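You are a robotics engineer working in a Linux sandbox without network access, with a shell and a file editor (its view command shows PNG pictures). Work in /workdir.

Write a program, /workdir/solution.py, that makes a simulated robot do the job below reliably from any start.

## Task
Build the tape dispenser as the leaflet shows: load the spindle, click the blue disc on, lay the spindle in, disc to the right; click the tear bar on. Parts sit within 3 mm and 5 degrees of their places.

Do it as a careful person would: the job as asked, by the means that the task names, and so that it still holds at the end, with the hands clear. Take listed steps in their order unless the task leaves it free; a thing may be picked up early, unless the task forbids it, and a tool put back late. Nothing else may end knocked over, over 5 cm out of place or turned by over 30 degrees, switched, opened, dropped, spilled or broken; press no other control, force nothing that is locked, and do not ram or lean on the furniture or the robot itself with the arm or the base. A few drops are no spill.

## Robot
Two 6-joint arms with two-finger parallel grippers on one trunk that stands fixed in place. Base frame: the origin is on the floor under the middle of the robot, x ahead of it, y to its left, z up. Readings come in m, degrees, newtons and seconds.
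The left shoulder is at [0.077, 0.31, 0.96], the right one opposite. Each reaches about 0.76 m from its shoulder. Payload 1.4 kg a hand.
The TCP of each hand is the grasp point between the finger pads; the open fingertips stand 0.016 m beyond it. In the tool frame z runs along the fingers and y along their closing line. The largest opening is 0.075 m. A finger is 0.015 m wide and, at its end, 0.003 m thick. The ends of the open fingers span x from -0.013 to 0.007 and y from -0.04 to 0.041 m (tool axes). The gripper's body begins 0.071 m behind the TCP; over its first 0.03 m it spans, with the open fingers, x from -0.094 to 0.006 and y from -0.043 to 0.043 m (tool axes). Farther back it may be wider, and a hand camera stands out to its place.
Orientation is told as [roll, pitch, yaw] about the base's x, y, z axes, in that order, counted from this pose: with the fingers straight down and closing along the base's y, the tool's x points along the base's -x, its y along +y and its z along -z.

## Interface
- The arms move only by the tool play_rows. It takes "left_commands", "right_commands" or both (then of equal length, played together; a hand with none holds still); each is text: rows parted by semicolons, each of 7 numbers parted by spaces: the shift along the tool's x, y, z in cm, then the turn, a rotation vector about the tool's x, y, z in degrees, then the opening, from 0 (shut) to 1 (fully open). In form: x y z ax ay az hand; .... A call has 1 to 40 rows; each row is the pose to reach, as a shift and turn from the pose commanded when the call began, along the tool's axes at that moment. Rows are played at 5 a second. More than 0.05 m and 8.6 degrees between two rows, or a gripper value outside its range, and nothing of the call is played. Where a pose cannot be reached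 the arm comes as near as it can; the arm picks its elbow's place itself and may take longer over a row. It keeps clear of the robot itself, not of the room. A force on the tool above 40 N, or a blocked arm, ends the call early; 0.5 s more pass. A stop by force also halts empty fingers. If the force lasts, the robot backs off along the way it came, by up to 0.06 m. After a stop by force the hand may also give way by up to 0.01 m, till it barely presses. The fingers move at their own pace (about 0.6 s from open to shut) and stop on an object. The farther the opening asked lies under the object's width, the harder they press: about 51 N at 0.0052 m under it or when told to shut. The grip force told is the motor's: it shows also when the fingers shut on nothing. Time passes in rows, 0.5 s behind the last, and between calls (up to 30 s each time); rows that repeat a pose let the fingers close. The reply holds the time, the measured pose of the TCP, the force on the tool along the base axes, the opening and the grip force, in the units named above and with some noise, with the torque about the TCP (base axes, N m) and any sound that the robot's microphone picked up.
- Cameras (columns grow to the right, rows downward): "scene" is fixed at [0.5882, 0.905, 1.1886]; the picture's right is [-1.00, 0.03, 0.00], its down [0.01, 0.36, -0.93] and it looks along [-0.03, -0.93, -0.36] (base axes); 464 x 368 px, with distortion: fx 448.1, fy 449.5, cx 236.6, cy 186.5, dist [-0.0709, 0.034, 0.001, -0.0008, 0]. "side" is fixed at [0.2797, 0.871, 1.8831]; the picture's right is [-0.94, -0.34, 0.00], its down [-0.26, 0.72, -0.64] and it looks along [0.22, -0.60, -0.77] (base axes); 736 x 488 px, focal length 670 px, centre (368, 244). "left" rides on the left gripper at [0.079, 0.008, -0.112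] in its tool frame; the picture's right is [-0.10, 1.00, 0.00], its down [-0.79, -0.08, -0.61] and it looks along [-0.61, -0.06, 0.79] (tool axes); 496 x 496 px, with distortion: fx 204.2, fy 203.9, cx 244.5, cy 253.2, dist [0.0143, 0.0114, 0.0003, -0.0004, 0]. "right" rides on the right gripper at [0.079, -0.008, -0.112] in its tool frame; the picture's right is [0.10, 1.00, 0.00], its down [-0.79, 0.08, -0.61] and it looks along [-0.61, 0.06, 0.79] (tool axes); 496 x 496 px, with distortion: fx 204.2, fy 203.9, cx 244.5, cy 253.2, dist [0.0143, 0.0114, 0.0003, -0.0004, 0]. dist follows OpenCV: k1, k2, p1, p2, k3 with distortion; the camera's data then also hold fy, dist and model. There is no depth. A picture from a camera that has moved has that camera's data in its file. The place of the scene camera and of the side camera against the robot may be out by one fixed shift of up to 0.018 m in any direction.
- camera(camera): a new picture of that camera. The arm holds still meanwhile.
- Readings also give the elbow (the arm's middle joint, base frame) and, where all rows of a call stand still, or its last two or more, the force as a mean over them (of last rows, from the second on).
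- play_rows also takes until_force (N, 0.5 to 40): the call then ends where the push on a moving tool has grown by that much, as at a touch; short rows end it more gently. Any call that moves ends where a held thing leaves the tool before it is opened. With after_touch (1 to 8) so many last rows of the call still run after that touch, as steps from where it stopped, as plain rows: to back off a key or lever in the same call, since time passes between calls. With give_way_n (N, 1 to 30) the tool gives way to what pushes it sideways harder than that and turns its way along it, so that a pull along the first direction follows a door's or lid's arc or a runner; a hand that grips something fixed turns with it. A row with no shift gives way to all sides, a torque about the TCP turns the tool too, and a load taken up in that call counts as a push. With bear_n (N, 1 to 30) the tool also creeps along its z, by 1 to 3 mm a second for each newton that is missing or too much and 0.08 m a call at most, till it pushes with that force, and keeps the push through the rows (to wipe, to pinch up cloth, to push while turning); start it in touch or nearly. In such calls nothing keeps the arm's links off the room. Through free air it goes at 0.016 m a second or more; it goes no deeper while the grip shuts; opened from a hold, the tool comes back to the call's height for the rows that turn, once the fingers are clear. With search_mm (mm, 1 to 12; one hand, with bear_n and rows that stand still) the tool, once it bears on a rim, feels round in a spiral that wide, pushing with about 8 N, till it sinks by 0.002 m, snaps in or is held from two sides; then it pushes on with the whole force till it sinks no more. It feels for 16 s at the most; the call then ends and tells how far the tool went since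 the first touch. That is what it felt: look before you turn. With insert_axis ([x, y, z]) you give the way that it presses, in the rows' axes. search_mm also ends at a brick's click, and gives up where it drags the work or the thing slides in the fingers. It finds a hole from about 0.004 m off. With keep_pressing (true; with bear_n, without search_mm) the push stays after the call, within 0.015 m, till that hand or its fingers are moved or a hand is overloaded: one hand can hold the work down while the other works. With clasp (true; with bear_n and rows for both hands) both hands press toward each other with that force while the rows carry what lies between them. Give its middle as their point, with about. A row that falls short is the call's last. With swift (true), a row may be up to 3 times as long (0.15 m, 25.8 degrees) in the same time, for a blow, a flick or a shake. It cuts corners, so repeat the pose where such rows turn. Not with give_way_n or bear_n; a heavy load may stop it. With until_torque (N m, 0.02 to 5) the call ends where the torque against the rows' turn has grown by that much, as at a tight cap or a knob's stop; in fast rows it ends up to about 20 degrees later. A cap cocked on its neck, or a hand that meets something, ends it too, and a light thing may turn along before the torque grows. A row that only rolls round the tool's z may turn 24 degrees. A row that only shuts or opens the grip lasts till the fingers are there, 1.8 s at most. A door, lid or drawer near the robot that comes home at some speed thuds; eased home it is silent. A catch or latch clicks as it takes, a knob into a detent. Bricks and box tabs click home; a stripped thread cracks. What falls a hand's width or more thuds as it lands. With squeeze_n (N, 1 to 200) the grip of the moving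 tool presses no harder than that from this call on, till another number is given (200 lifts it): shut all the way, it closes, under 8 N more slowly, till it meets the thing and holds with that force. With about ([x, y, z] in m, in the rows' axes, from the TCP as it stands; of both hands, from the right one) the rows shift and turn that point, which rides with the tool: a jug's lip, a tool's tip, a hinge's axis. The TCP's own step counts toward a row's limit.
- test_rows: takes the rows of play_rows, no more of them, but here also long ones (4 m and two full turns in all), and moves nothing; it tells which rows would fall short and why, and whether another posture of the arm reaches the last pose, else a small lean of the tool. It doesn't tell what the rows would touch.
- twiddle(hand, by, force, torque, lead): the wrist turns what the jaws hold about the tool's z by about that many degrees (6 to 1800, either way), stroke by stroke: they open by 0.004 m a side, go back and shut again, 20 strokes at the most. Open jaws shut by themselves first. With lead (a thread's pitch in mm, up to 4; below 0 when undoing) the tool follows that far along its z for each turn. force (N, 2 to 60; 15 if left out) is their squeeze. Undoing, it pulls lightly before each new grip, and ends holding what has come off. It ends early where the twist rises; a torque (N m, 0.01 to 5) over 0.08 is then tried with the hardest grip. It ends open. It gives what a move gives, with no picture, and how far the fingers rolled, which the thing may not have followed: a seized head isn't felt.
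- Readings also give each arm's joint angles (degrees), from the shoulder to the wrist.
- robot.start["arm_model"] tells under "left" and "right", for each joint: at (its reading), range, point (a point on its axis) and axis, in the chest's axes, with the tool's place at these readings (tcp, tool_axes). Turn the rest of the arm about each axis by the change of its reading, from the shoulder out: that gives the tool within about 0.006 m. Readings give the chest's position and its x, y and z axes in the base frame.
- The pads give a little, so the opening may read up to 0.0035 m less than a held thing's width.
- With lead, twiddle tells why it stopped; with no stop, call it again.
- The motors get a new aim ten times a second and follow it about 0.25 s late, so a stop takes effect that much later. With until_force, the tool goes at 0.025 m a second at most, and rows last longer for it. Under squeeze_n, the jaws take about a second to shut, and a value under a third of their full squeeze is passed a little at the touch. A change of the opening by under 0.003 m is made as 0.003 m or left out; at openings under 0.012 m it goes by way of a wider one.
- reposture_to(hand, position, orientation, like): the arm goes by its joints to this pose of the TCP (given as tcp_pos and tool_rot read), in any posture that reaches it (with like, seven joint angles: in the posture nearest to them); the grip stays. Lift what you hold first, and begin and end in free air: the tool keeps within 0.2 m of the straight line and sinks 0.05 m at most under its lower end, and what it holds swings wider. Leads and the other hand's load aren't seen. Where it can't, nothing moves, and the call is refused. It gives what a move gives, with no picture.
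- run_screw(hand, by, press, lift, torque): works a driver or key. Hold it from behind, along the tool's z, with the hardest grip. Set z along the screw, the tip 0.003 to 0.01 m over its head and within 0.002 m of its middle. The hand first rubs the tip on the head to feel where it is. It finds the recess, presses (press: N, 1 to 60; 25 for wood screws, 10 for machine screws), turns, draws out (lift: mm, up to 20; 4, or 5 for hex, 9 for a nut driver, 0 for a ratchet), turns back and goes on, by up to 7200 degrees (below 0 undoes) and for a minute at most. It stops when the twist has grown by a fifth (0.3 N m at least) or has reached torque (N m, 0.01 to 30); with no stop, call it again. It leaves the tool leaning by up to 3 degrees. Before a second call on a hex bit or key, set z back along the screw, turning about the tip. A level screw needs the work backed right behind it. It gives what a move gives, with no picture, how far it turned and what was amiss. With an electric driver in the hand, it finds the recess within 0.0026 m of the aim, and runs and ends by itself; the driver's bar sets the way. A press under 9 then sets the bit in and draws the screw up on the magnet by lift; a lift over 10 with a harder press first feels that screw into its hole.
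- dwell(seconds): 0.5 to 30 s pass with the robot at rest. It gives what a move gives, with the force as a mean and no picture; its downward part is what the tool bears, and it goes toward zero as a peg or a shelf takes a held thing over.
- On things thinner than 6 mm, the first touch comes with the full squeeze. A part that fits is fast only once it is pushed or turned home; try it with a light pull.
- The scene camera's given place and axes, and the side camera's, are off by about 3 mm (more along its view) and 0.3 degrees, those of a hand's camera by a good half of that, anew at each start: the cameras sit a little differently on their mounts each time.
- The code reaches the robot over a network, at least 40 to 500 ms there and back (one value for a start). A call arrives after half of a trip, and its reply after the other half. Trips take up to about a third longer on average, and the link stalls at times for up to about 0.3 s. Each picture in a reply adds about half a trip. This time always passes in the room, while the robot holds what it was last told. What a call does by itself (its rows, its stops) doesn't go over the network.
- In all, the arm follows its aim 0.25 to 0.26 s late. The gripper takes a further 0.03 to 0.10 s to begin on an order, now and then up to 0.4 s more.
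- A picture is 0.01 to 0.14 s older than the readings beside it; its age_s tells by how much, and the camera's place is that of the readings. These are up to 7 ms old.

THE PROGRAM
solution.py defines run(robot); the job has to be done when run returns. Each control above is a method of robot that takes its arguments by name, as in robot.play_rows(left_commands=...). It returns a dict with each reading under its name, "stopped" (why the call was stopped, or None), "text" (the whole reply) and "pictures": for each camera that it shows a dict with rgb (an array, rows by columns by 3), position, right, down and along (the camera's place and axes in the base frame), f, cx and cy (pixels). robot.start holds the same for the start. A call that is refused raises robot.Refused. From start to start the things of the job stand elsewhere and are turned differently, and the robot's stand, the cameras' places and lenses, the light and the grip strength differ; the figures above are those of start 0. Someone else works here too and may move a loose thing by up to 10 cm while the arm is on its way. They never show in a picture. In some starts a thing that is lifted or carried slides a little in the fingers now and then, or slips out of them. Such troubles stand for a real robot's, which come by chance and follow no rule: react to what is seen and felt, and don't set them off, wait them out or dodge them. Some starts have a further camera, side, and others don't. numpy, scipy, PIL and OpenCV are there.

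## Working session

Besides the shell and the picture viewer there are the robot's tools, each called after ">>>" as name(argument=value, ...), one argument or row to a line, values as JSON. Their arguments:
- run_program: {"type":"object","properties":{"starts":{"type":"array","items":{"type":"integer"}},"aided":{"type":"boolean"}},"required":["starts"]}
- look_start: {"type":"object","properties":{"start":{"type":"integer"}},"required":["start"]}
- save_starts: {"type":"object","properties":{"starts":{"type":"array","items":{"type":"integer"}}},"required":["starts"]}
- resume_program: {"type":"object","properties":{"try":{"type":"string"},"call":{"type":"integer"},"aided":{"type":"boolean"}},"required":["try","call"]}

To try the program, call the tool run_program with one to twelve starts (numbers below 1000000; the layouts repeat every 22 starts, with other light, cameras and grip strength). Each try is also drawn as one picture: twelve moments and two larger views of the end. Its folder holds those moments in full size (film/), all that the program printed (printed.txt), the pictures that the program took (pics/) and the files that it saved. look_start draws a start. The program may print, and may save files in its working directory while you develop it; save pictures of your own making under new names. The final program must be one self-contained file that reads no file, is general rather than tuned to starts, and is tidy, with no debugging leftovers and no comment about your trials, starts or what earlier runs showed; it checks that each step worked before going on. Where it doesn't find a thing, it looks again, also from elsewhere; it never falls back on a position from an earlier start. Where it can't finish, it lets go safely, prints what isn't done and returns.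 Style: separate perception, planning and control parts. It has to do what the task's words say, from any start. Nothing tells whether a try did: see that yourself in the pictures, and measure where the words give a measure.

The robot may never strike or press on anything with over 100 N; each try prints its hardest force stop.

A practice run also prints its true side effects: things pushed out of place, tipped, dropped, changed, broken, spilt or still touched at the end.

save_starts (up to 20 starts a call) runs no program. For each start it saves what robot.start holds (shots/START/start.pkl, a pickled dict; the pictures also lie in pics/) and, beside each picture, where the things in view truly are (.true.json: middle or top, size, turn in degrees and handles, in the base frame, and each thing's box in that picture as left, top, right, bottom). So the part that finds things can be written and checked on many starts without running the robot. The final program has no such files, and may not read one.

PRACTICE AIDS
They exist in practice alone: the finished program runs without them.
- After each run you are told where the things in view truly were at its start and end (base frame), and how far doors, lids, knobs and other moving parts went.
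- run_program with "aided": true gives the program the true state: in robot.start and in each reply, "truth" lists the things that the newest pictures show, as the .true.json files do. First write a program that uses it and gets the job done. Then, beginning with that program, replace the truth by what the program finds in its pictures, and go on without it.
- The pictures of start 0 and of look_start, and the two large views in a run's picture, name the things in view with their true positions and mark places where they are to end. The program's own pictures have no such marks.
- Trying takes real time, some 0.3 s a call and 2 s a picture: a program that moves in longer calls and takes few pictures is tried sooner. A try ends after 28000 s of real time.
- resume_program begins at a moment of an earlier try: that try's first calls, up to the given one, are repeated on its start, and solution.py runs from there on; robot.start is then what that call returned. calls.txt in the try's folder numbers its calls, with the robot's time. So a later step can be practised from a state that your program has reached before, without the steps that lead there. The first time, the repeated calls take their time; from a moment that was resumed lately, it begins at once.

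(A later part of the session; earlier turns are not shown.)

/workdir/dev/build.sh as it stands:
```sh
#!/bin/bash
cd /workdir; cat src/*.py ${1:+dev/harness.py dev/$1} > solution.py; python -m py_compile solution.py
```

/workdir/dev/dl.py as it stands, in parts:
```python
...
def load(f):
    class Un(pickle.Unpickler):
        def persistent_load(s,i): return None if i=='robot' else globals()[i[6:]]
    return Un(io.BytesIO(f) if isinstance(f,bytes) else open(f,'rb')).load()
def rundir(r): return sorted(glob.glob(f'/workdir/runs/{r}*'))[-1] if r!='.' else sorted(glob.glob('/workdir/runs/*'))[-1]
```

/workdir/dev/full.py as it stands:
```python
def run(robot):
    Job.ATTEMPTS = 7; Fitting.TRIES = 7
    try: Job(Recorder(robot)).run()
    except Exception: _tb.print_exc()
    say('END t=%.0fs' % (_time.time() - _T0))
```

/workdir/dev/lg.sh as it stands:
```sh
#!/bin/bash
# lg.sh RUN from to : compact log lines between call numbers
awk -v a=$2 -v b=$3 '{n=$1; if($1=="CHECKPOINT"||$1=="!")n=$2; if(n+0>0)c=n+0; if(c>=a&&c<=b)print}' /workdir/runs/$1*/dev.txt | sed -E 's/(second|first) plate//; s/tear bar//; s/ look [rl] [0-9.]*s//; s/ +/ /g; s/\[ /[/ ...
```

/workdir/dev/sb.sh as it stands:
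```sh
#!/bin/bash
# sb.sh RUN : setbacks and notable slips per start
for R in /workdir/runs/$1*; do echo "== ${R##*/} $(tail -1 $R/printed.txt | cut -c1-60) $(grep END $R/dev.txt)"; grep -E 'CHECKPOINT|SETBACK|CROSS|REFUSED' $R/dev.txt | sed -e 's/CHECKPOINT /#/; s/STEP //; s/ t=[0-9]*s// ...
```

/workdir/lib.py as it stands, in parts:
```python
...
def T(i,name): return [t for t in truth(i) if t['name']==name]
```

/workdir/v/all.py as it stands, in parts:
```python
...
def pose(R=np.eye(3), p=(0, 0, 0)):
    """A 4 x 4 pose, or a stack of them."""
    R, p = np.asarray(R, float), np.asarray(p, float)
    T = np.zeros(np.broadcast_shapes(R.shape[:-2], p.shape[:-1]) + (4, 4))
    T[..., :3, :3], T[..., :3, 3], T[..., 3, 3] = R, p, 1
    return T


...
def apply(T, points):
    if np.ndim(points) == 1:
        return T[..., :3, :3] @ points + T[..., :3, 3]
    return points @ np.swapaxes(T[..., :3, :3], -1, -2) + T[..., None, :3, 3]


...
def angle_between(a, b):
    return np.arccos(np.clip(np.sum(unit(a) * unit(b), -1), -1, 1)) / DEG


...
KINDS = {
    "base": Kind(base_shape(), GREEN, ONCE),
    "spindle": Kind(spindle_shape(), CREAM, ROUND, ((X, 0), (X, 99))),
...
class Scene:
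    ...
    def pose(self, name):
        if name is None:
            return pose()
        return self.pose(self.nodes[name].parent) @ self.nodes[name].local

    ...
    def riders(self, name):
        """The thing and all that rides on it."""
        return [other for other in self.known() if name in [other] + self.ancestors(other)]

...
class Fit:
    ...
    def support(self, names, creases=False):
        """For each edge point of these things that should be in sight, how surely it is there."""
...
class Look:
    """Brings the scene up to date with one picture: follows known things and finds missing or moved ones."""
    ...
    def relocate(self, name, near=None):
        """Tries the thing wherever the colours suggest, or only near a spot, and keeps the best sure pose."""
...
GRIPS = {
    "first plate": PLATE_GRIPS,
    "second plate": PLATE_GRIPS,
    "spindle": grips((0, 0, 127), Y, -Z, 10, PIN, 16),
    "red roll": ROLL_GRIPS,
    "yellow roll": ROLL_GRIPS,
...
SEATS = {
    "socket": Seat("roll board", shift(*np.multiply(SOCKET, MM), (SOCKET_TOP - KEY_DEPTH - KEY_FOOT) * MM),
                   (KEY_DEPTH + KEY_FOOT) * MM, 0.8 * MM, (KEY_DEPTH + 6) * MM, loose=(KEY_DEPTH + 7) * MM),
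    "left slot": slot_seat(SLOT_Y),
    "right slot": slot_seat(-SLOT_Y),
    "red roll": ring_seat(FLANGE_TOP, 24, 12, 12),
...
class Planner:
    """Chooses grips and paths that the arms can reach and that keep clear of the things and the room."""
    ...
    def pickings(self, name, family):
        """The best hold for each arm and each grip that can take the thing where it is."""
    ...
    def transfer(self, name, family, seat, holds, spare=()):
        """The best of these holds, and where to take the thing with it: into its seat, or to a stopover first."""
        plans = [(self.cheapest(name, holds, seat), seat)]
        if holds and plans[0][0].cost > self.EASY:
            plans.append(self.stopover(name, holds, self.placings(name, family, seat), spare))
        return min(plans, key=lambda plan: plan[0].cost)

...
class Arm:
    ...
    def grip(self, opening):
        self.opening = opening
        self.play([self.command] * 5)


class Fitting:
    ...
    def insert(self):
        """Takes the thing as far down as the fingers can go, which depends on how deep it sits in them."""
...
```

```bash
cd /workdir/dev; export OMP_NUM_THREADS=1 OPENBLAS_NUM_THREADS=1; sed -n 175,222p ../src/b_models.py; rm -f ../v/a.png; python show.py 050_start1022 80 2 4 72r@second 72@second 111r@second 111@second 115r@second 115@second 132r@second 132@second
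```

```text
    def mirrored(half):
        return half + [(-x, z) for x, z in half[::-1]]

    shape = Shape().prism(mirrored([(27, 0), (28, 1), (28, 38), (20.3, PLATE_TOP)]), -4, 4, GREY, axis=1)
    shape.prism(mirrored([(10.5, PLATE_TOP), (6.5, PLATE_TOP - 7)]), -4, 4, axis=1)
    return shape.prism(mirrored([(6.5, PLATE_TOP - 7), (6.5, NOTCH_FLOOR + 3), (3.2, NOTCH_FLOOR)]), -4, 4, axis=1)


def spindle_shape():
    shape = Shape().cylinder(PIN, 0, KEY_FOOT, STEEL).cylinder(28, KEY_FOOT, 35.5, CREAM, rims=(False, False))
    shape.cylinder(90, 35.5, 38.4, CREAM).cylinder(73.8, 38.4, 39.6, CREAM, rims=(False, False))
    shape.cylinder(73.8, 39.6, 96, CREAM, rims=(True, False)).cylinder(69.9, 96, DRUM_TOP - 0.2, CREAM, rims=(False, True))
    return shape.cylinder(17.4, DRUM_TOP - 0.2, 112.6, CREAM).cylinder(PIN - 0.3, 112.6, SPINDLE_TOP, STEEL)


def roll_shape(colour):
    shape = Shape().cylinder(97, -12, 12, colour).cylinder(80.5, -12, 12)
    return shape.cylinder(80.5, -12, 12, WOOD, rims=(False, False)).cylinder(76, -12, 12)


def disc_shape():
    shape = Shape().cylinder(90, 0, 4, BLUE).cylinder(19, 0, 4, rims=(False, False))
    return shape.cylinder(42, 4, 14, BLUE).cylinder(19, 0, 14)


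def reel_shape():
    shape = spindle_shape().cylinder(97, FLANGE_TOP, 64, RED).cylinder(92, 64, 74, BLACK).cylinder(97, 74, 98, YELLOW)
    return shape.cylinder(90, DRUM_TOP, DRUM_TOP + 4, BLUE).cylinder(42, DRUM_TOP + 4, BOSS_TOP, BLUE)


def bar_shape():
    shape = Shape().box(0, 0, 18, 70, 0, BAR_TOP, BLACK).box(0, 0, 6.6, 58.4, 0, RIDGE_TOP - POST_TOP)
    return shape.box(0, 0, 1.2, 64, BAR_TOP, BLADE_TOP, STEEL, edges=False)


ONCE, TWICE, ROUND = turn(Z, [0]), turn(Z, [0, 180]), turn(Z, np.arange(0, 360, 15))
RING = np.r_[ROUND, turn(X, 180) @ ROUND]
PLATE = Kind(plate_shape(), GREY, TWICE, ((X, 0), (X, 90)))
KINDS = {
    "base": Kind(base_shape(), GREEN, ONCE),
    "spindle": Kind(spindle_shape(), CREAM, ROUND, ((X, 0), (X, 99))),
    "red roll": Kind(roll_shape(RED), RED, RING, ((X, 0), (X, 12), (X, 90))),
    "yellow roll": Kind(roll_shape(YELLOW), YELLOW, RING, ((X, 0), (X, 12), (X, 90))),
    "disc": Kind(disc_shape(), BLUE, ROUND, ((X, 0), (X, 12))),
    "roll board": Kind(roll_board_shape(), WOOD, ONCE),
    "plate board": Kind(plate_board_shape(), WOOD, ONCE),
    "first plate": PLATE,
    "second plate": PLATE,
```

View /workdir/v/a.png

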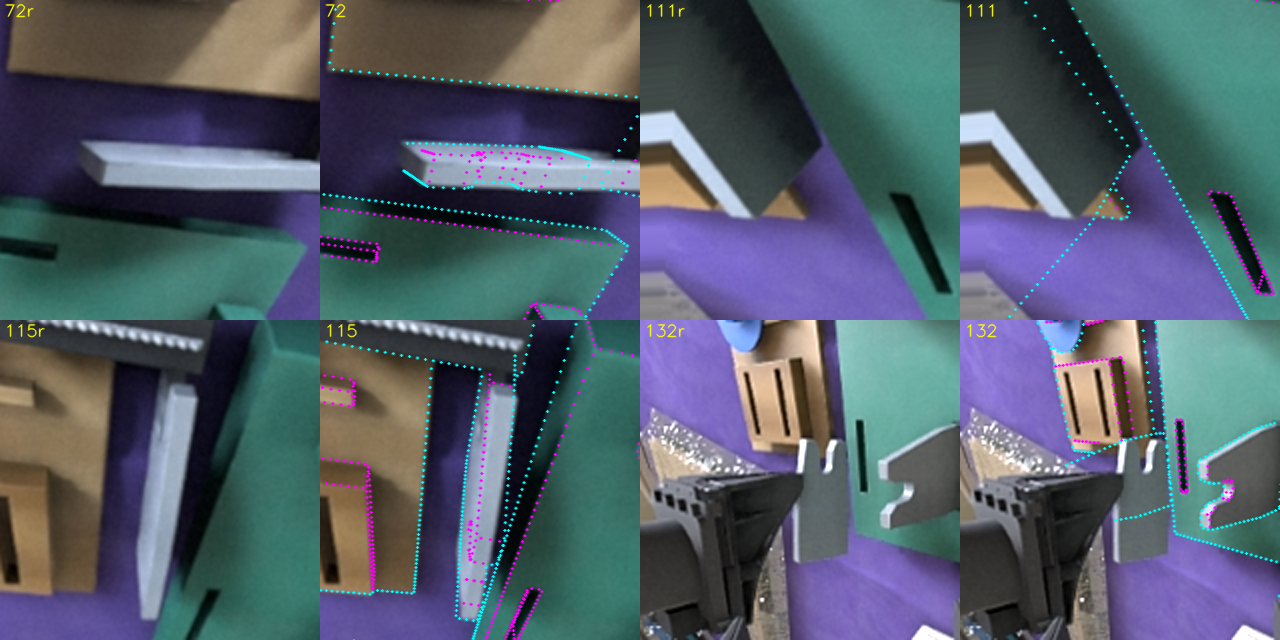

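```bash
cd /workdir/dev; export OMP_NUM_THREADS=1 OPENBLAS_NUM_THREADS=1; cat > /tmp/e.py <<'E'
import sys; sys.path.insert(0,"/workdir/dev"); from ed import *
sub('b','TWICE, ((X, 0), (X, 90)))','TWICE, ((X, 0), (X, 90), (Y, 96)))')
E
python /tmp/e.py; cat > t38.py <<'E'
from dl import *
R=rundir(sys.argv[1]); name=sys.argv[2]
_merit=Look.merit
def merit(L,n):
    m=_merit(L,n); s=L.fit.support(L.scene.riders(n)); T=L.scene.pose(n)
    if n==name and V: print('     fit',apply(T,KINDS[n].shape.middle)*1000,'tilt %.0f'%angle_between(T[:3,2],Z),len(s),'%.2f'%(s.mean() if len(s) else 0),'merit %.0f'%m)
    return m
Look.merit=merit; V=True
for n in map(int,sys.argv[3:]):
    before,p,side,wanted,sc,tr=load(f'{R}/looks/{n:03d}.pkl')
    th=tr['things'] if isinstance(tr,dict) else tr
    print(n,wanted,[(t['centre'],t['tilt']) for t in th if name.split()[-1] in t['name'] and 'board' not in t['name']])
    L=Look(sc,p,side); sc.found.discard(name); t0=time.time(); ok=L.relocate(name); T=sc.pose(name)
    print('  ->',ok,apply(T,KINDS[name].shape.middle)*1000,'tilt %.0f'%angle_between(T[:3,2],Z),'%.1fs'%(time.time()-t0))
    if ok:
        P=Planner(sc); holds=P.pickings(name,GRIPS[name]); h,pl=P.transfer(name,GRIPS[name],SEATS['right slot'],holds)
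        print('  holds',len(holds),h.cost,h.side,pl and pl.parent, h.grip and h.grip.width)
E
python t38.py 050_start1022 "second plate" 72 115 119 163 172 184
```

```text
72 ('second plate',) [([0.435, -0.192, 0.804], 0), ([0.396, -0.121, 0.777], 99)]
     fit [ 401.25 -121.27  777.56] tilt 98 84 0.75 merit 55
     fit [ 423.62 -125.16  816.84] tilt 6 111 0.59 merit 42
     fit [ 403.52 -120.53  772.47] tilt 94 72 0.55 merit 27
  -> True [ 401.25 -121.27  777.56] tilt 98 0.6s
  holds 10 10.567297216131262 right table 0.008
115 ('second plate',) [([0.475, 0.018, 0.808], 0), ([0.396, -0.121, 0.777], 99)]
     fit [ 398.06 -120.59  776.65] tilt 98 84 0.77 merit 60
     fit [ 409.47 -119.48  776.78] tilt 90 98 0.62 merit 42
     fit [ 373.97 -125.47  798.07] tilt 6 100 0.60 merit 46
  -> True [ 398.06 -120.59  776.65] tilt 98 0.6s
  holds 8 10.841580006322449 right table 0.008
119 ('second plate',) [([0.475, 0.018, 0.808], 0), ([0.396, -0.121, 0.777], 99)]
     fit [ 400.15 -120.02  774.09] tilt 99 76 0.81 merit 48
     fit [ 395.5  -121.97  790.29] tilt 96 93 0.69 merit 36
     fit [ 377.75 -124.02  804.17] tilt 5 49 0.59 merit 12
  -> True [ 400.15 -120.02  774.09] tilt 99 0.5s
  holds 8 10.834793969424268 right table 0.008
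163 ('second plate',) [([0.475, 0.018, 0.808], 0), ([0.493, -0.078, 0.807], 99)]
     fit [498.02 -73.08 800.42] tilt 97 43 0.86 merit 33
     fit [497.68 -74.72 810.27] tilt 93 54 0.82 merit 36
     fit [479.37 -78.17 822.11] tilt 8 58 0.67 merit 24
  -> True [497.68 -74.72 810.27] tilt 93 0.5s
  holds 0 inf None base None
172 ('second plate',) [([0.475, 0.018, 0.808], 0), ([0.493, -0.078, 0.807], 99)]
     fit [494.62 -74.16 803.71] tilt 98 63 0.84 merit 53
  -> True [494.62 -74.16 803.71] tilt 98 0.5s
  holds 0 inf None base None
184 ('second plate',) [([0.475, 0.018, 0.808], 0), ([0.493, -0.078, 0.807], 99)]
     fit [494.67 -74.18 803.74] tilt 98 64 0.83 merit 53
  -> True [494.67 -74.18 803.74] tilt 98 0.5s
  holds 0 inf None base None
```

```bash
cd /workdir/dev; ./sb.sh 050 | grep -v CROSS | cut -c1-120; grep -n 'SETBACK' ../runs/050_start1012/dev.txt ../runs/050_start1016/dev.txt ../runs/050_start1021/dev.txt | cut -c1-100; grep -B1 SETBACK ../runs/050_start1012/dev.txt ../runs/050_start1016/dev.txt ../runs/050_start1021/dev.txt | cut -c1-100
```

```text
== 050_start1012 The tape dispenser is built. END t=1410s
   #292 ridge #0 SETBACK the tear bar doesn't go in
== 050_start1013 The tape dispenser is built. END t=1288s
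   #175 red roll #0 SETBACK the left arm was halted: stopped in row 7 (left hand): the held thing left the tool
== 050_start1014 The tape dispenser is built. END t=1409s
   #185 yellow roll #0 SETBACK the left arm was halted: stopped in row 7 (left hand): the held thing left the tool
== 050_start1015 The tape dispenser is built. END t=951s
== 050_start1016 The tape dispenser is built. END t=1401s
   #101 right slot #0 SETBACK the first plate sticks on its way in
== 050_start1017 The tape dispenser is built. END t=1001s
== 050_start1018 Not done: stand a side plate in the left slot; stand a side  END t=621s
    SETBACK can't see the first plate, plate board, roll board, spacer, spindle, tear bar
   #31 left slot #0 SETBACK can't see the first plate, second plate
   #54 left slot #1 SETBACK can't see the first plate, second plate
   #77 left slot #2 SETBACK can't see the first plate, second plate
   #100 left slot #3 SETBACK can't see the first plate, second plate
   #123 left slot #4 SETBACK can't see the first plate, second plate
   #146 left slot #5 SETBACK can't see the first plate, second plate
   #169 left slot #6 SETBACK can't see the first plate, second plate
== 050_start1019 The tape dispenser is built. END t=1055s
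== 050_start1020 The tape dispenser is built. END t=1267s
== 050_start1021 The tape dispenser is built. END t=1545s
   #327 ridge #0 SETBACK the right hand doesn't get in line
== 050_start1022 Not done: stand a side plate in the right slot; put the red  END t=622s
   #53 left slot #0 SETBACK the right arm was halted: stopped in row 10 (right hand): the held thing left the tool
   #111 right slot #0 SETBACK the second plate has moved
   #117 right slot #1 SETBACK the right arm was halted: stopped in row 6 (right hand): the held thing left the tool
   #196 right slot #6 SETBACK the fingers didn't close on the second plate
../runs/050_start1012/dev.txt:275:SETBACK the tear bar doesn't go in
../runs/050_start1016/dev.txt:102:SETBACK the first plate sticks on its way in
../runs/050_start1021/dev.txt:238:SETBACK the right hand doesn't get in line
../runs/050_start1012/dev.txt-369   go 10.0 off [ 0.2 -3.6  9.9] rot [10.   0.1  0. ] F [ 3.1  2.4 -
../runs/050_start1012/dev.txt:SETBACK the tear bar doesn't go in
--
../runs/050_start1016/dev.txt-142   seen off [-0.2  3.1 17.9] rot [ 0.7 -0.5  0.5] F [4.5 3.7 5.1]
../runs/050_start1016/dev.txt:SETBACK the first plate sticks on its way in
--
../runs/050_start1021/dev.txt-332 look r 1.0s tear bar 76/0.76  true-est [10.   0.6  0.1] low 750 ti
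../runs/050_start1021/dev.txt:SETBACK the right hand doesn't get in line
```

```bash
cd /workdir/dev; ./lg.sh 050_start1012 305 345 100 | grep -v ' base ' ; echo; ./lg.sh 050_start1012 369 400 100 | grep -v ' base '; echo; ./lg.sh 050_start1016 118 165 100 | grep -v ' base '
```

```text
305 45/0.86 te [18.2 3.7 -0.4] low 808 tilt 0/1
309 seen off [0.1 -0.8 33.5] rot [-0.2 0.1 -0.3] F [-0.5 -0.4 -0. ]
312 seen off [0.4 -4.1 12.2] rot [10.1 -0.1 0.1] F [1.3 0.6 -2.4]
313 go 6.2 off [-1.8 -5.5 7.5] rot [9.5 0.1 -0.3] F [1.2 0. 3.7]
314 seen off [-1.9 -5.3 8.1] rot [9.7 -0.1 -0.1] F [1.2 0. 3.7]
315 go 2.1 off [-2.1 -4.6 7.6] rot [10. 0.4 -0.2] F [-5.4 -3.5 7. ]
316 seen off [-1.9 -5.3 8.1] rot [10. 0.2 -0.3] F [-5.4 -3.5 7. ]
317 go 11.1 off [-1.1 -1.9 11.8] rot [10.6 0.4 0.1] F [-0.3 -0.3 -2.3]
319 seen off [0.9 -5.4 12.2] rot [9.4 -0.2 -0. ] F [2. 1. -0.5]
320 go 6.2 off [-2.4 -3.3 8.9] rot [10.2 0.5 0.1] F [3.4 1.8 6.5]
321 seen off [-2.6 -4. 8.2] rot [10.6 0.4 -0. ] F [3.4 1.8 6.5]
322 go 2.2 off [-1.8 -4.4 8. ] rot [10.2 0.3 -0. ] F [-4.7 -3. 8.1]
323 seen off [-2.6 -4. 8.1] rot [10.4 0.1 0.1] F [-4.7 -3. 8.1]
324 go 11.1 off [-0.5 -3.7 11.3] rot [10.2 -0.1 0.2] F [-1.6 -1.5 -1.7]
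327 seen off [-2.6 -1.2 12.7] rot [10.6 0.8 0.2] F [0.2 0.3 0.4]
330 seen off [-1.4 -3.3 9.8] rot [10.7 -0.1 0.1] F [5.1 2.9 -0.4]
333 seen off [0.8 -4.3 12.9] rot [9.4 -0.2 0.2] F [-3.8 -3.1 -0.3]
334 go 6.9 off [-2. -3. 9.4] rot [10.5 0.7 -0.2] F [2.8 2.2 5.4]
335 seen off [-2.8 -3.1 8.5] rot [10.7 0.7 -0.2] F [2.8 2.2 5.4]
336 go 2.5 off [-1.7 -3.8 8.6] rot [10.1 0.8 -0.3] F [-5.6 -3. 8.2]
337 seen off [-2.8 -3.1 8.6] rot [10.4 0.7 -0.2] F [-5.6 -3. 8.2]
338 go 11.6 off [1.3 -3.9 11.2] rot [9.9 0.2 -0. ] F [-0.7 -0.3 -2.2]
340 seen off [-1.8 -4.9 11.3] rot [9.9 0.2 0.1] F [5.3 2.9 -0.6]
341 go 5.3 off [-1.9 -4.9 7.8] rot [9.8 0. -0. ] F [-0.7 -1.1 5.6]
342 seen off [-2.3 -5.2 7.9] rot [9.9 -0.1 -0.2] F [-0.7 -1.1 5.6]
343 go 1.9 off [-2. -5. 7.6] rot [9.8 0.1 -0.2] F [-4.8 -2.3 9.2]
344 seen off [-2.3 -5.3 8. ] rot [9.7 0. -0.3] F [-4.8 -2.3 9.2]
345 go 11.0 off [-2.6 -1. 11.1] rot [10.8 0.7 -0. ] F [-0.9 0.4 -2.1]

369 go 10.0 off [0.2 -3.6 9.9] rot [10. 0.1 0. ] F [3.1 2.4 -1.4]
SETBACK the doesn't go in
CHECKPOINT 371 STEP ridge #1 t=1297s
PLAN right cost 2.3 pitch 10 w 18 
373 seen off [0.4 -1.2 36.2] rot [0.3 -0.3 0.2] F [-4.4 -3.8 -1.5]
376 seen off [-0.2 -5.7 10.6] rot [10.5 -0.2 -0.3] F [0.2 0.5 -2. ]
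377 go 4.6 off [0.8 -4.1 5. ] rot [10.3 0. -0. ] F [-0.5 -1. 1.4]
378 go 1.5 off [0.6 -3.6 1.7] rot [10. 0.1 0.1] F [-1.4 -1.3 0.4]
379 seen off [0.3 -4. 3. ] rot [9.4 -0. 0.2] F [-1.4 -1.3 0.4]
380 go 2.0 off [1. 1.9 2.4] rot [10.5 -0.2 0.3] F [4.3 0.9 0.2]
381 go 1.5 off [0.7 2.2 2.1] rot [7.1 -0.1 -0.1] F [-4.7 -4.7 -0.5]
382 go 1.5 off [0.5 2.1 2.1] rot [3.5 -0.4 -0.1] F [-4.6 -4.9 -0.1]
383 go 1.5 off [0.8 1.8 2.2] rot [0.8 -0.1 -0.1] F [-4.5 -5.4 -0.3]
384 seen off [0.8 0.8 3. ] rot [0.5 -0.2 0.1] F [-4.5 -5.4 -0.3]
385 go 0.0 off [0.7 0.2 2.4] rot [-0.1 -0.3 -0.1] F [1.8 0.8 4.7]
386 seen off [0.4 0.3 1.6] rot [-0. -0.5 0.1] F [1.8 0.8 4.7]
387 move r at [410.7 -54.7 860.2] miss [0.5 -0.3 -3.3 -0.2 0. -0. ] F [2.3 1.7 14.3] w 17.3
 ! 388 {'heard': 'snap'}
388 move r at [410. -55.2 859.6] miss [1.5 0. -2.7 0.1 -0.3 -0. ] F [1.9 1.7 18.4] w 17.3
394 
397 
400 

118 
CROSS [0. -0.2 0.4 -0.1 0. 0. ]
122 seen off [3.4 -1.3 19. ] rot [-0.4 -10.4 0. ] F [-3.7 -2.3 -1.3]
124 seen off [3.5 -1. 19. ] rot [-0.4 -10.5 0. ] F [2.2 1.5 -0.7]
127 seen off [6. -0.9 19.7] rot [0.1 -11.2 -0.2] F [-2.3 -1.7 -2.1]
128 go 13.7 off [6.9 -0.8 16.2] rot [-0. -11.2 -0.2] F [1.2 1.2 1.1]
129 go 10.2 off [4.9 0.1 12.9] rot [0.1 -10.9 0. ] F [-0.9 -0.7 0.9]
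130 seen off [5.6 -0. 13.9] rot [0.1 -11.2 -0. ] F [-0.9 -0.7 0.9]
131 go 10.0 off [4.4 -0.3 12.3] rot [0. -11. 0.] F [0.2 -0.3 1. ]
132 seen off [4.8 -0.1 11.8] rot [0.1 -11.5 0. ] F [0.2 -0.3 1. ]
133 go 10.8 off [1.7 0.9 11.8] rot [0.3 -11.4 0. ] F [8.2 2.7 -1.6]
134 go 10.8 off [0.5 1.1 14.7] rot [0.6 -7.1 0.2] F [-4.9 -4.5 0.1]
135 go 11.8 off [-0.1 1. 14.4] rot [0.5 -7. 0.1] F [-2.5 -4.4 -0.8]
136 go 11.8 off [-0.4 1. 15.2] rot [0.3 -3.4 0.2] F [-2.5 -2. 0.7]
137 go 11.8 off [-0.7 1.2 13.2] rot [0.3 -3.3 0.2] F [-0.6 -2.3 0.7]
138 go 11.8 off [0.6 2.6 17.2] rot [0.7 -0.2 0.3] F [-6.6 -4.4 0.6]
139 go 13.2 off [-4.2 2.8 18.1] rot [0.6 0.9 0.5] F [-6.5 -4.9 1.6]
140 seen off [-3.1 2.6 18.6] rot [0.9 1.1 0.3] F [-6.5 -4.9 1.6]
141 go 12.6 off [2.1 0.9 19.9] rot [0.6 -0.3 0.1] F [4.5 3.7 5.1]
142 seen off [-0.2 3.1 17.9] rot [0.7 -0.5 0.5] F [4.5 3.7 5.1]
SETBACK the sticks on its way in
CHECKPOINT 144 STEP right slot #1 t=476s
PLAN right cost 2.4 pitch 35 w 8 
146 seen off [0.2 0.7 45.7] rot [0.2 -0.1 0.2] F [1.8 1. 1.2]
148 
CROSS [-0.4 -0.3 -0.3 -0.2 -0. 0.1]
151 seen off [4.2 -1.3 19.4] rot [-0.5 -7.3 0.1] F [6.2 4.4 -0.9]
154 seen off [6.7 0.8 23.3] rot [0.2 -8.1 -0.1] F [-5.3 -4.4 -1. ]
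155 go 17.3 off [5.6 0.3 16.9] rot [0.1 -7.8 -0.2] F [-0.9 -0.3 1.6]
156 go 12.0 off [4.8 -0.2 12.5] rot [0.1 -7.9 0.2] F [0.6 0. 1.4]
157 seen off [5.9 -0.1 12.8] rot [0.1 -8.7 0.3] F [0.6 0. 1.4]
158 go 11.8 off [1.5 0.1 12.8] rot [0.1 -7.9 -0. ] F [3.9 0.4 0.9]
159 go 11.8 off [-0.3 1.6 14. ] rot [0.4 -5.1 0. ] F [-5.1 -4.4 -1.2]
160 go 12.8 off [-0.2 1.2 14.2] rot [0.4 -2.2 -0. ] F [-3.6 -2.5 -0.5]
161 go 12.8 off [-0.4 0.6 14. ] rot [0.2 0.2 0.1] F [-6.3 -4.4 -0.8]
162 seen off [0.3 -0. 14.6] rot [0.3 0.8 -0.2] F [-6.3 -4.4 -0.8]
163 go 8.6 off [1.5 -1. 8.8] rot [0.2 0.1 -0.4] F [7.7 4.8 -0.6]
164 go 2.8 off [1.4 -0.7 1.9] rot [-0.1 -0.3 -0.3] F [1.2 0.8 -0.1]
165 seen off [1.5 -0.2 1.2] rot [-0.1 -1. -0.1] F [1.2 0.8 -0.1]
```

```bash
cd /workdir; sed -i 's/Job.ATTEMPTS = 7; Fitting.TRIES = 7/Job.ATTEMPTS = 9/' dev/full.py; dev/build.sh full.py
```

```text
(no output)
```

>>> run_program(
  starts=[1018,1022,1023,1024,1025,1026,1027,1028,1029,1030,1031,1032],
  aided=true,
)

```text
start 1018: the program ran to its end; ended at 743 s after 349 calls; force stops 0; side effects: none; picture: runs/051_start1018/film.png
truly, at the start (base frame, m): dispenser base middle [0.543, -0.048, 0.798], turned -96.0 degrees; side plate middle [0.535, -0.192, 0.804], turned -90.0 degrees; side plate middle [0.535, -0.248, 0.804], turned -90.0 degrees; tape spindle middle [0.426, 0.159, 0.827], turned -94.0 degrees; red tape roll middle [0.35, 0.304, 0.768], turned -165.0 degrees; yellow tape roll middle [0.583, 0.319, 0.774], turned -80.0 degrees; spacer ring middle [0.55, 0.15, 0.771], turned -94.0 degrees; blue end disc middle [0.445, -0.22, 0.773], turned -90.0 degrees; tear bar middle [0.332, -0.269, 0.759], turned 92.0 degrees; tape roll board middle [0.489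, 0.214, 0.772], turned -94.0 degrees; side plate board middle [0.465, -0.22, 0.762], turned -90.0 degrees
truly, at the end (base frame, m): dispenser base middle [0.543, -0.048, 0.798], turned -96.0 degrees; side plate middle [0.573, -0.1, 0.808], turned -96.0 degrees; side plate middle [0.583, -0.003, 0.808], turned -96.0 degrees; tape spindle middle [0.577, -0.053, 0.837], turned 174.0 degrees; red tape roll middle [0.579, -0.036, 0.837], turned 174.0 degrees; yellow tape roll middle [0.575, -0.07, 0.837], turned 174.0 degrees; spacer ring middle [0.578, -0.053, 0.837], turned 174.0 degrees; blue end disc middle [0.574, -0.089, 0.837], turned 174.0 degrees; tear bar middle [0.455, -0.04, 0.846], turned 84.0 degrees; side plate board middle [0.465, -0.22, 0.762], turned -90.0 degrees
The tape dispenser is built.

start 1022: the program ran to its end; ended at 1192 s after 498 calls; force stops 0; side effects: none; picture: runs/051_start1022/film.png
truly, at the start (base frame, m): dispenser base middle [0.44, -0.03, 0.798], turned -90.0 degrees; side plate middle [0.435, -0.192, 0.804], turned -90.0 degrees; side plate middle [0.435, -0.248, 0.804], turned -90.0 degrees; tape spindle middle [0.296, 0.099, 0.827], turned 86.0 degrees; red tape roll middle [0.295, 0.227, 0.774], turned 92.0 degrees; yellow tape roll middle [0.463, 0.366, 0.767], turned 20.0 degrees; spacer ring middle [0.465, 0.15, 0.771], turned -90.0 degrees; blue end disc middle [0.345, -0.248, 0.773], turned 176.0 degrees; tear bar middle [0.344, -0.15, 0.765], turned 72.0 degrees; side plate board middle [0.365, -0.22, 0.762], turned -90.0 degrees; tape roll board middle [0.4, 0.21, 0.772], turned -90.0 degrees
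truly, at the end (base frame, m): dispenser base middle [0.44, -0.03, 0.798], turned -90.0 degrees; side plate middle [0.475, -0.078, 0.808], turned -90.0 degrees; side plate middle [0.475, 0.019, 0.808], turned -90.0 degrees; tape spindle middle [0.337, 0.307, 0.814], turned -67.0 degrees; red tape roll middle [0.339, 0.298, 0.828], turned -118.0 degrees; yellow tape roll middle [0.336, 0.314, 0.798], turned 7.0 degrees; spacer ring middle [0.338, 0.306, 0.813], turned 112.0 degrees; blue end disc middle [0.335, 0.324, 0.781], turned 175.0 degrees; tear bar middle [0.344, -0.15, 0.765], turned 72.0 degrees; tape roll board middle [0.4, 0.209, 0.772], turned -90.0 degrees; side plate board middle [0.365, -0.22, 0.762], turned -90.0 degrees
Setback: the left arm was halted: stopped in row 4 (left hand): the held thing left the tool; the commanded pose is now the measured one
Setback: the right arm was halted: stopped in row 6 (right hand): the held thing left the tool; the commanded pose is now the measured one
Setback: can't see the spindle
Setback: can't see the spindle
Setback: can't see the spindle
Setback: can't see the spindle
Setback: can't see the spindle
Setback: can't see the spindle
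Setback: can't see the spindle
Setback: can't see the spindle
Not done: lay the spindle in, disc to the right; click the tear bar on

start 1023: the program ran to its end; ended at 1361 s after 912 calls; force stops 0; side effects: none; picture: runs/051_start1023/film.png
truly, at the start (base frame, m): dispenser base middle [0.469, -0.09, 0.798], turned -86.0 degrees; side plate middle [0.485, -0.242, 0.804], turned -90.0 degrees; side plate middle [0.485, -0.298, 0.804], turned -90.0 degrees; tape spindle middle [0.391, 0.107, 0.827], turned -92.0 degrees; red tape roll middle [0.339, 0.271, 0.771], turned -163.0 degrees; yellow tape roll middle [0.539, 0.263, 0.776], turned 77.0 degrees; spacer ring middle [0.516, 0.103, 0.771], turned -92.0 degrees; blue end disc middle [0.395, -0.27, 0.773], turned -90.0 degrees; tear bar middle [0.289, -0.292, 0.764], turned 148.0 degrees; side plate board middle [0.415, -0.27, 0.762], turned -90.0 degrees; tape roll board middle [0.453, 0.165, 0.772], turned -92.0 degrees
truly, at the end (base frame, m): dispenser base middle [0.469, -0.09, 0.798], turned -86.0 degrees; side plate middle [0.507, -0.136, 0.808], turned -86.0 degrees; side plate middle [0.5, -0.039, 0.808], turned -86.0 degrees; tape spindle middle [0.503, -0.089, 0.837], turned -176.0 degrees; red tape roll middle [0.502, -0.071, 0.837], turned 4.0 degrees; yellow tape roll middle [0.504, -0.105, 0.837], turned 4.0 degrees; spacer ring middle [0.503, -0.088, 0.837], turned -176.0 degrees; blue end disc middle [0.506, -0.125, 0.837], turned -176.0 degrees; tear bar middle [0.286, -0.047, 0.757], turned -118.0 degrees; side plate board middle [0.415, -0.27, 0.762], turned -90.0 degrees
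Setback: the left arm was halted: stopped in row 7 (left hand): the held thing left the tool; the commanded pose is now the measured one
Setback: the tear bar doesn't go in
Setback: the tear bar doesn't go in
Setback: the tear bar doesn't go in
Setback: the tear bar sticks on its way in
Setback: the tear bar sticks on its way in
Setback: the tear bar sticks on its way in
Setback: the tear bar doesn't go in
Setback: the tear bar doesn't go in
Not done: click the tear bar on

start 1024: the program ran to its end; ended at 971 s after 549 calls; force stops 0; side effects: none; picture: runs/051_start1024/film.png
truly, at the start (base frame, m): dispenser base middle [0.474, 0.025, 0.798], turned 78.0 degrees; side plate middle [0.552, -0.136, 0.804], turned -91.0 degrees; side plate middle [0.55, -0.192, 0.804], turned -91.0 degrees; tape spindle middle [0.433, 0.199, 0.827], turned -89.0 degrees; red tape roll middle [0.391, 0.317, 0.776], turned -106.0 degrees; yellow tape roll middle [0.573, 0.381, 0.774], turned -4.0 degrees; spacer ring middle [0.558, 0.202, 0.771], turned -89.0 degrees; blue end disc middle [0.461, -0.162, 0.773], turned -91.0 degrees; tear bar middle [0.392, -0.245, 0.764], turned -92.0 degrees; tape roll board middle [0.492, 0.261, 0.772], turned -89.0 degrees; side plate board middle [0.481, -0.162, 0.762], turned -91.0 degrees
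truly, at the end (base frame, m): dispenser base middle [0.474, 0.025, 0.798], turned 78.0 degrees; side plate middle [0.45, 0.08, 0.808], turned -102.0 degrees; side plate middle [0.429, -0.015, 0.808], turned -102.0 degrees; tape spindle middle [0.44, 0.033, 0.837], turned -12.0 degrees; red tape roll middle [0.436, 0.016, 0.837], turned -12.0 degrees; yellow tape roll middle [0.443, 0.049, 0.837], turned -12.0 degrees; spacer ring middle [0.44, 0.033, 0.837], turned -12.0 degrees; blue end disc middle [0.447, 0.069, 0.837], turned -12.0 degrees; tear bar middle [0.56, 0.007, 0.846], turned 78.0 degrees; tape roll board middle [0.494, 0.263, 0.772], turned -89.0 degrees
Setback: the left arm was halted: stopped in row 10 (left hand): the held thing left the tool; the commanded pose is now the measured one
Setback: the spindle sticks on its way in
Setback: found no way to take the tear bar
The tape dispenser is built.

start 1025: the program ran to its end; ended at 856 s after 373 calls; force stops 0; side effects: none; picture: runs/051_start1025/film.png
truly, at the start (base frame, m): dispenser base middle [0.528, 0.022, 0.798], turned -109.0 degrees; side plate middle [0.535, -0.142, 0.804], turned -90.0 degrees; side plate middle [0.535, -0.198, 0.804], turned -90.0 degrees; tape spindle middle [0.44, 0.2, 0.827], turned -90.0 degrees; red tape roll middle [0.36, 0.328, 0.768], turned -134.0 degrees; yellow tape roll middle [0.517, 0.352, 0.774], turned 58.0 degrees; spacer ring middle [0.565, 0.2, 0.771], turned -90.0 degrees; blue end disc middle [0.445, -0.17, 0.773], turned -90.0 degrees; tear bar middle [0.347, -0.208, 0.765], turned 168.0 degrees; side plate board middle [0.465, -0.17, 0.762], turned -90.0 degrees; tape roll board middle [0.5, 0.26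, 0.772], turned -90.0 degrees
truly, at the end (base frame, m): dispenser base middle [0.528, 0.022, 0.798], turned -109.0 degrees; side plate middle [0.547, -0.035, 0.808], turned -109.0 degrees; side plate middle [0.577, 0.057, 0.808], turned -109.0 degrees; tape spindle middle [0.562, 0.011, 0.837], turned 162.0 degrees; red tape roll middle [0.567, 0.027, 0.837], turned 162.0 degrees; yellow tape roll middle [0.556, -0.006, 0.837], turned -18.0 degrees; spacer ring middle [0.562, 0.011, 0.837], turned 162.0 degrees; blue end disc middle [0.55, -0.024, 0.837], turned -18.0 degrees; tear bar middle [0.445, 0.05, 0.846], turned -108.0 degrees; tape roll board middle [0.5, 0.26, 0.772], turned -90.0 degrees
Setback: the left arm was halted: stopped in row 6 (left hand): the held thing left the tool; the commanded pose is now the measured one
Setback: the left arm was halted: stopped in row 7 (left hand): the held thing left the tool; the commanded pose is now the measured one
The tape dispenser is built.

start 1026: the program ran to its end; ended at 662 s after 299 calls; force stops 0; side effects: none; picture: runs/051_start1026/film.png
truly, at the start (base frame, m): dispenser base middle [0.452, -0.024, 0.798], turned -83.0 degrees; side plate middle [0.485, -0.192, 0.804], turned -90.0 degrees; side plate middle [0.485, -0.248, 0.804], turned -90.0 degrees; tape spindle middle [0.39, 0.15, 0.827], turned -90.0 degrees; red tape roll middle [0.359, 0.317, 0.771], turned 44.0 degrees; yellow tape roll middle [0.512, 0.34, 0.772], turned -163.0 degrees; spacer ring middle [0.515, 0.15, 0.771], turned -90.0 degrees; blue end disc middle [0.378, -0.283, 0.768], turned -7.0 degrees; tear bar middle [0.325, -0.178, 0.765], turned -94.0 degrees; tape roll board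 middle [0.45, 0.21, 0.772], turned -90.0 degrees; side plate board middle [0.415, -0.22, 0.762], turned -90.0 degrees
truly, at the end (base frame, m): dispenser base middle [0.452, -0.024, 0.798], turned -83.0 degrees; side plate middle [0.493, -0.068, 0.808], turned -83.0 degrees; side plate middle [0.481, 0.029, 0.808], turned -83.0 degrees; tape spindle middle [0.487, -0.021, 0.837], turned -173.0 degrees; red tape roll middle [0.484, -0.004, 0.837], turned -173.0 degrees; yellow tape roll middle [0.489, -0.038, 0.837], turned 7.0 degrees; spacer ring middle [0.486, -0.021, 0.837], turned -173.0 degrees; blue end disc middle [0.491, -0.057, 0.837], turned 7.0 degrees; tear bar middle [0.365, -0.035, 0.846], turned -83.0 degrees; side plate board middle [0.415, -0.22, 0.762], turned -90.0 degrees; tape roll board middle [0.451, 0.21, 0.772], turned -90.0 degrees
The tape dispenser is built.

start 1027: the program ran to its end; ended at 688 s after 338 calls; force stops 0; side effects: none; picture: runs/051_start1027/film.png
truly, at the start (base frame, m): dispenser base middle [0.457, -0.067, 0.798], turned 95.0 degrees; side plate middle [0.478, -0.236, 0.804], turned -89.0 degrees; side plate middle [0.479, -0.292, 0.804], turned -89.0 degrees; tape spindle middle [0.336, 0.085, 0.827], turned -113.0 degrees; red tape roll middle [0.305, 0.239, 0.768], turned -147.0 degrees; yellow tape roll middle [0.471, 0.251, 0.774], turned 173.0 degrees; spacer ring middle [0.509, 0.099, 0.771], turned -92.0 degrees; blue end disc middle [0.388, -0.266, 0.773], turned -89.0 degrees; tear bar middle [0.302, -0.347, 0.765], turned 78.0 degrees; side plate board middle [0.408, -0.265, 0.762], turned -89.0 degrees; tape roll board middle [0.446, 0.161, 0.772], turned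 -92.0 degrees
truly, at the end (base frame, m): dispenser base middle [0.457, -0.067, 0.798], turned 95.0 degrees; side plate middle [0.417, -0.021, 0.808], turned -85.0 degrees; side plate middle [0.427, -0.118, 0.808], turned -85.0 degrees; tape spindle middle [0.421, -0.07, 0.837], turned 6.0 degrees; red tape roll middle [0.423, -0.087, 0.837], turned 6.0 degrees; yellow tape roll middle [0.42, -0.053, 0.837], turned 6.0 degrees; spacer ring middle [0.421, -0.07, 0.837], turned 6.0 degrees; blue end disc middle [0.418, -0.033, 0.837], turned -174.0 degrees; tear bar middle [0.544, -0.058, 0.846], turned -84.0 degrees; side plate board middle [0.408, -0.265, 0.762], turned -89.0 degrees
The tape dispenser is built.

start 1028: the program ran to its end; ended at 567 s after 308 calls; force stops 0; side effects: none; picture: runs/051_start1028/film.png
truly, at the start (base frame, m): dispenser base middle [0.555, 0.074, 0.798], turned -104.0 degrees; side plate middle [0.537, -0.086, 0.804], turned -90.0 degrees; side plate middle [0.537, -0.142, 0.804], turned -90.0 degrees; tape spindle middle [0.44, 0.25, 0.827], turned -90.0 degrees; red tape roll middle [0.405, 0.448, 0.771], turned -59.0 degrees; yellow tape roll middle [0.588, 0.436, 0.772], turned 14.0 degrees; spacer ring middle [0.565, 0.25, 0.771], turned -90.0 degrees; blue end disc middle [0.447, -0.114, 0.773], turned -90.0 degrees; tear bar middle [0.34, -0.152, 0.764], turned 165.0 degrees; tape roll board middle [0.5, 0.31, 0.772], turned -90.0 degrees; side plate board middle [0.467, -0.114, 0.762], turned -90.0 degrees
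truly, at the end (base frame, m): dispenser base middle [0.555, 0.074, 0.798], turned -104.0 degrees; side plate middle [0.601, 0.113, 0.808], turned -104.0 degrees; side plate middle [0.577, 0.019, 0.808], turned -104.0 degrees; tape spindle middle [0.588, 0.065, 0.837], turned 166.0 degrees; red tape roll middle [0.593, 0.082, 0.837], turned 166.0 degrees; yellow tape roll middle [0.584, 0.049, 0.837], turned -14.0 degrees; spacer ring middle [0.588, 0.066, 0.837], turned 166.0 degrees; blue end disc middle [0.579, 0.03, 0.837], turned 166.0 degrees; tear bar middle [0.469, 0.096, 0.846], turned -104.0 degrees; tape roll board middle [0.5, 0.309, 0.772], turned -90.0 degrees
The tape dispenser is built.

start 1029: the program ran to its end; ended at 581 s after 326 calls; force stops 0; side effects: none; picture: runs/051_start1029/film.png
truly, at the start (base frame, m): dispenser base middle [0.513, -0.044, 0.798], turned -92.0 degrees; side plate middle [0.485, -0.192, 0.804], turned -90.0 degrees; side plate middle [0.485, -0.248, 0.804], turned -90.0 degrees; tape spindle middle [0.336, 0.124, 0.827], turned 97.0 degrees; red tape roll middle [0.368, 0.361, 0.771], turned -88.0 degrees; yellow tape roll middle [0.514, 0.325, 0.773], turned -41.0 degrees; spacer ring middle [0.516, 0.151, 0.771], turned -92.0 degrees; blue end disc middle [0.395, -0.22, 0.773], turned -90.0 degrees; tear bar middle [0.316, -0.294, 0.765], turned -85.0 degrees; tape roll board middle [0.453, 0.213, 0.772], turned -92.0 degrees; side plate board middle [0.415, -0.22, 0.762], turned -90.0 degrees
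truly, at the end (base frame, m): dispenser base middle [0.513, -0.044, 0.798], turned -92.0 degrees; side plate middle [0.547, -0.094, 0.808], turned -92.0 degrees; side plate middle [0.549, 0.003, 0.808], turned -92.0 degrees; tape spindle middle [0.548, -0.045, 0.837], turned -2.0 degrees; red tape roll middle [0.549, -0.028, 0.837], turned 178.0 degrees; yellow tape roll middle [0.548, -0.062, 0.837], turned 178.0 degrees; spacer ring middle [0.548, -0.045, 0.837], turned 178.0 degrees; blue end disc middle [0.547, -0.082, 0.837], turned 178.0 degrees; tear bar middle [0.425, -0.042, 0.846], turned 89.0 degrees; side plate board middle [0.415, -0.22, 0.762], turned -90.0 degrees; tape roll board middle [0.453, 0.214, 0.772], turned -92.0 degrees
The tape dispenser is built.

start 1030: the program ran to its end; ended at 716 s after 365 calls; force stops 0; side effects: none; picture: runs/051_start1030/film.png
truly, at the start (base frame, m): dispenser base middle [0.567, 0.003, 0.798], turned -96.0 degrees; side plate middle [0.535, -0.142, 0.804], turned -90.0 degrees; side plate middle [0.535, -0.198, 0.804], turned -90.0 degrees; tape spindle middle [0.421, 0.157, 0.827], turned 8.0 degrees; red tape roll middle [0.373, 0.28, 0.771], turned -95.0 degrees; yellow tape roll middle [0.553, 0.406, 0.771], turned 72.0 degrees; spacer ring middle [0.565, 0.2, 0.771], turned -90.0 degrees; blue end disc middle [0.445, -0.17, 0.773], turned -90.0 degrees; tear bar middle [0.369, -0.239, 0.765], turned 106.0 degrees; side plate board middle [0.465, -0.17, 0.762], turned -90.0 degrees; tape roll board middle [0.5, 0.26, 0.772], turned -90.0 degrees
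truly, at the end (base frame, m): dispenser base middle [0.567, 0.003, 0.798], turned -96.0 degrees; side plate middle [0.596, -0.049, 0.808], turned -96.0 degrees; side plate middle [0.607, 0.048, 0.808], turned -96.0 degrees; tape spindle middle [0.602, -0.001, 0.837], turned -6.0 degrees; red tape roll middle [0.603, 0.016, 0.837], turned 174.0 degrees; yellow tape roll middle [0.6, -0.018, 0.837], turned -6.0 degrees; spacer ring middle [0.602, -0.001, 0.837], turned 174.0 degrees; blue end disc middle [0.598, -0.038, 0.837], turned 174.0 degrees; tear bar middle [0.48, 0.013, 0.846], turned 84.0 degrees; tape roll board middle [0.5, 0.26, 0.772], turned -90.0 degrees
Setback: the first plate sticks on its way in
The tape dispenser is built.

start 1031: the program ran to its end; ended at 623 s after 320 calls; force stops 0; side effects: none; picture: runs/051_start1031/film.png
truly, at the start (base frame, m): dispenser base middle [0.475, -0.131, 0.798], turned -90.0 degrees; side plate middle [0.435, -0.292, 0.804], turned -90.0 degrees; side plate middle [0.435, -0.348, 0.804], turned -90.0 degrees; tape spindle middle [0.311, 0.054, 0.827], turned -92.0 degrees; red tape roll middle [0.309, 0.262, 0.771], turned 20.0 degrees; yellow tape roll middle [0.441, 0.169, 0.778], turned -92.0 degrees; spacer ring middle [0.436, 0.049, 0.771], turned -92.0 degrees; blue end disc middle [0.345, -0.32, 0.773], turned -90.0 degrees; tear bar middle [0.236, -0.319, 0.764], turned 145.0 degrees; tape roll board middle [0.373, 0.112, 0.772], turned -92.0 degrees; side plate board middle [0.365, -0.32, 0.762], turned -90.0 degrees
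truly, at the end (base frame, m): dispenser base middle [0.475, -0.131, 0.798], turned -90.0 degrees; side plate middle [0.51, -0.082, 0.808], turned -90.0 degrees; side plate middle [0.511, -0.179, 0.808], turned -90.0 degrees; tape spindle middle [0.511, -0.131, 0.837], turned -179.0 degrees; red tape roll middle [0.511, -0.113, 0.837], turned -179.0 degrees; yellow tape roll middle [0.511, -0.147, 0.837], turned -179.0 degrees; spacer ring middle [0.511, -0.13, 0.837], turned -179.0 degrees; blue end disc middle [0.511, -0.167, 0.837], turned -179.0 degrees; tear bar middle [0.387, -0.131, 0.846], turned 90.0 degrees; side plate board middle [0.365, -0.32, 0.762], turned -90.0 degrees
Setback: the spindle sticks on its way in
Setback: the tear bar has moved
The tape dispenser is built.

start 1032: the program ran to its end; ended at 806 s after 408 calls; force stops 0; side effects: none; picture: runs/051_start1032/film.png
truly, at the start (base frame, m): dispenser base middle [0.453, -0.121, 0.798], turned -76.0 degrees; side plate middle [0.535, -0.292, 0.804], turned -90.0 degrees; side plate middle [0.535, -0.348, 0.804], turned -90.0 degrees; tape spindle middle [0.39, 0.051, 0.827], turned -70.0 degrees; red tape roll middle [0.355, 0.204, 0.767], turned -175.0 degrees; yellow tape roll middle [0.587, 0.194, 0.776], turned 135.0 degrees; spacer ring middle [0.565, 0.05, 0.771], turned -90.0 degrees; blue end disc middle [0.445, -0.32, 0.773], turned -90.0 degrees; tear bar middle [0.52, -0.224, 0.759], turned 172.0 degrees; side plate board middle [0.465, -0.32, 0.762], turned -90.0 degrees; tape roll board middle [0.5, 0.11, 0.772], turned -90.0 degrees
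truly, at the end (base frame, m): dispenser base middle [0.453, -0.121, 0.798], turned -76.0 degrees; side plate middle [0.499, -0.16, 0.808], turned -76.0 degrees; side plate middle [0.476, -0.065, 0.808], turned -76.0 degrees; tape spindle middle [0.488, -0.114, 0.837], turned -166.0 degrees; red tape roll middle [0.484, -0.097, 0.837], turned 14.0 degrees; yellow tape roll middle [0.492, -0.13, 0.837], turned 14.0 degrees; spacer ring middle [0.488, -0.114, 0.837], turned -166.0 degrees; blue end disc middle [0.496, -0.15, 0.837], turned -166.0 degrees; tear bar middle [0.368, -0.142, 0.846], turned 104.0 degrees; side plate board middle [0.465, -0.32, 0.762], turned -90.0 degrees
Setback: the tear bar has moved
Setback: the tear bar has moved
The tape dispenser is built.
```

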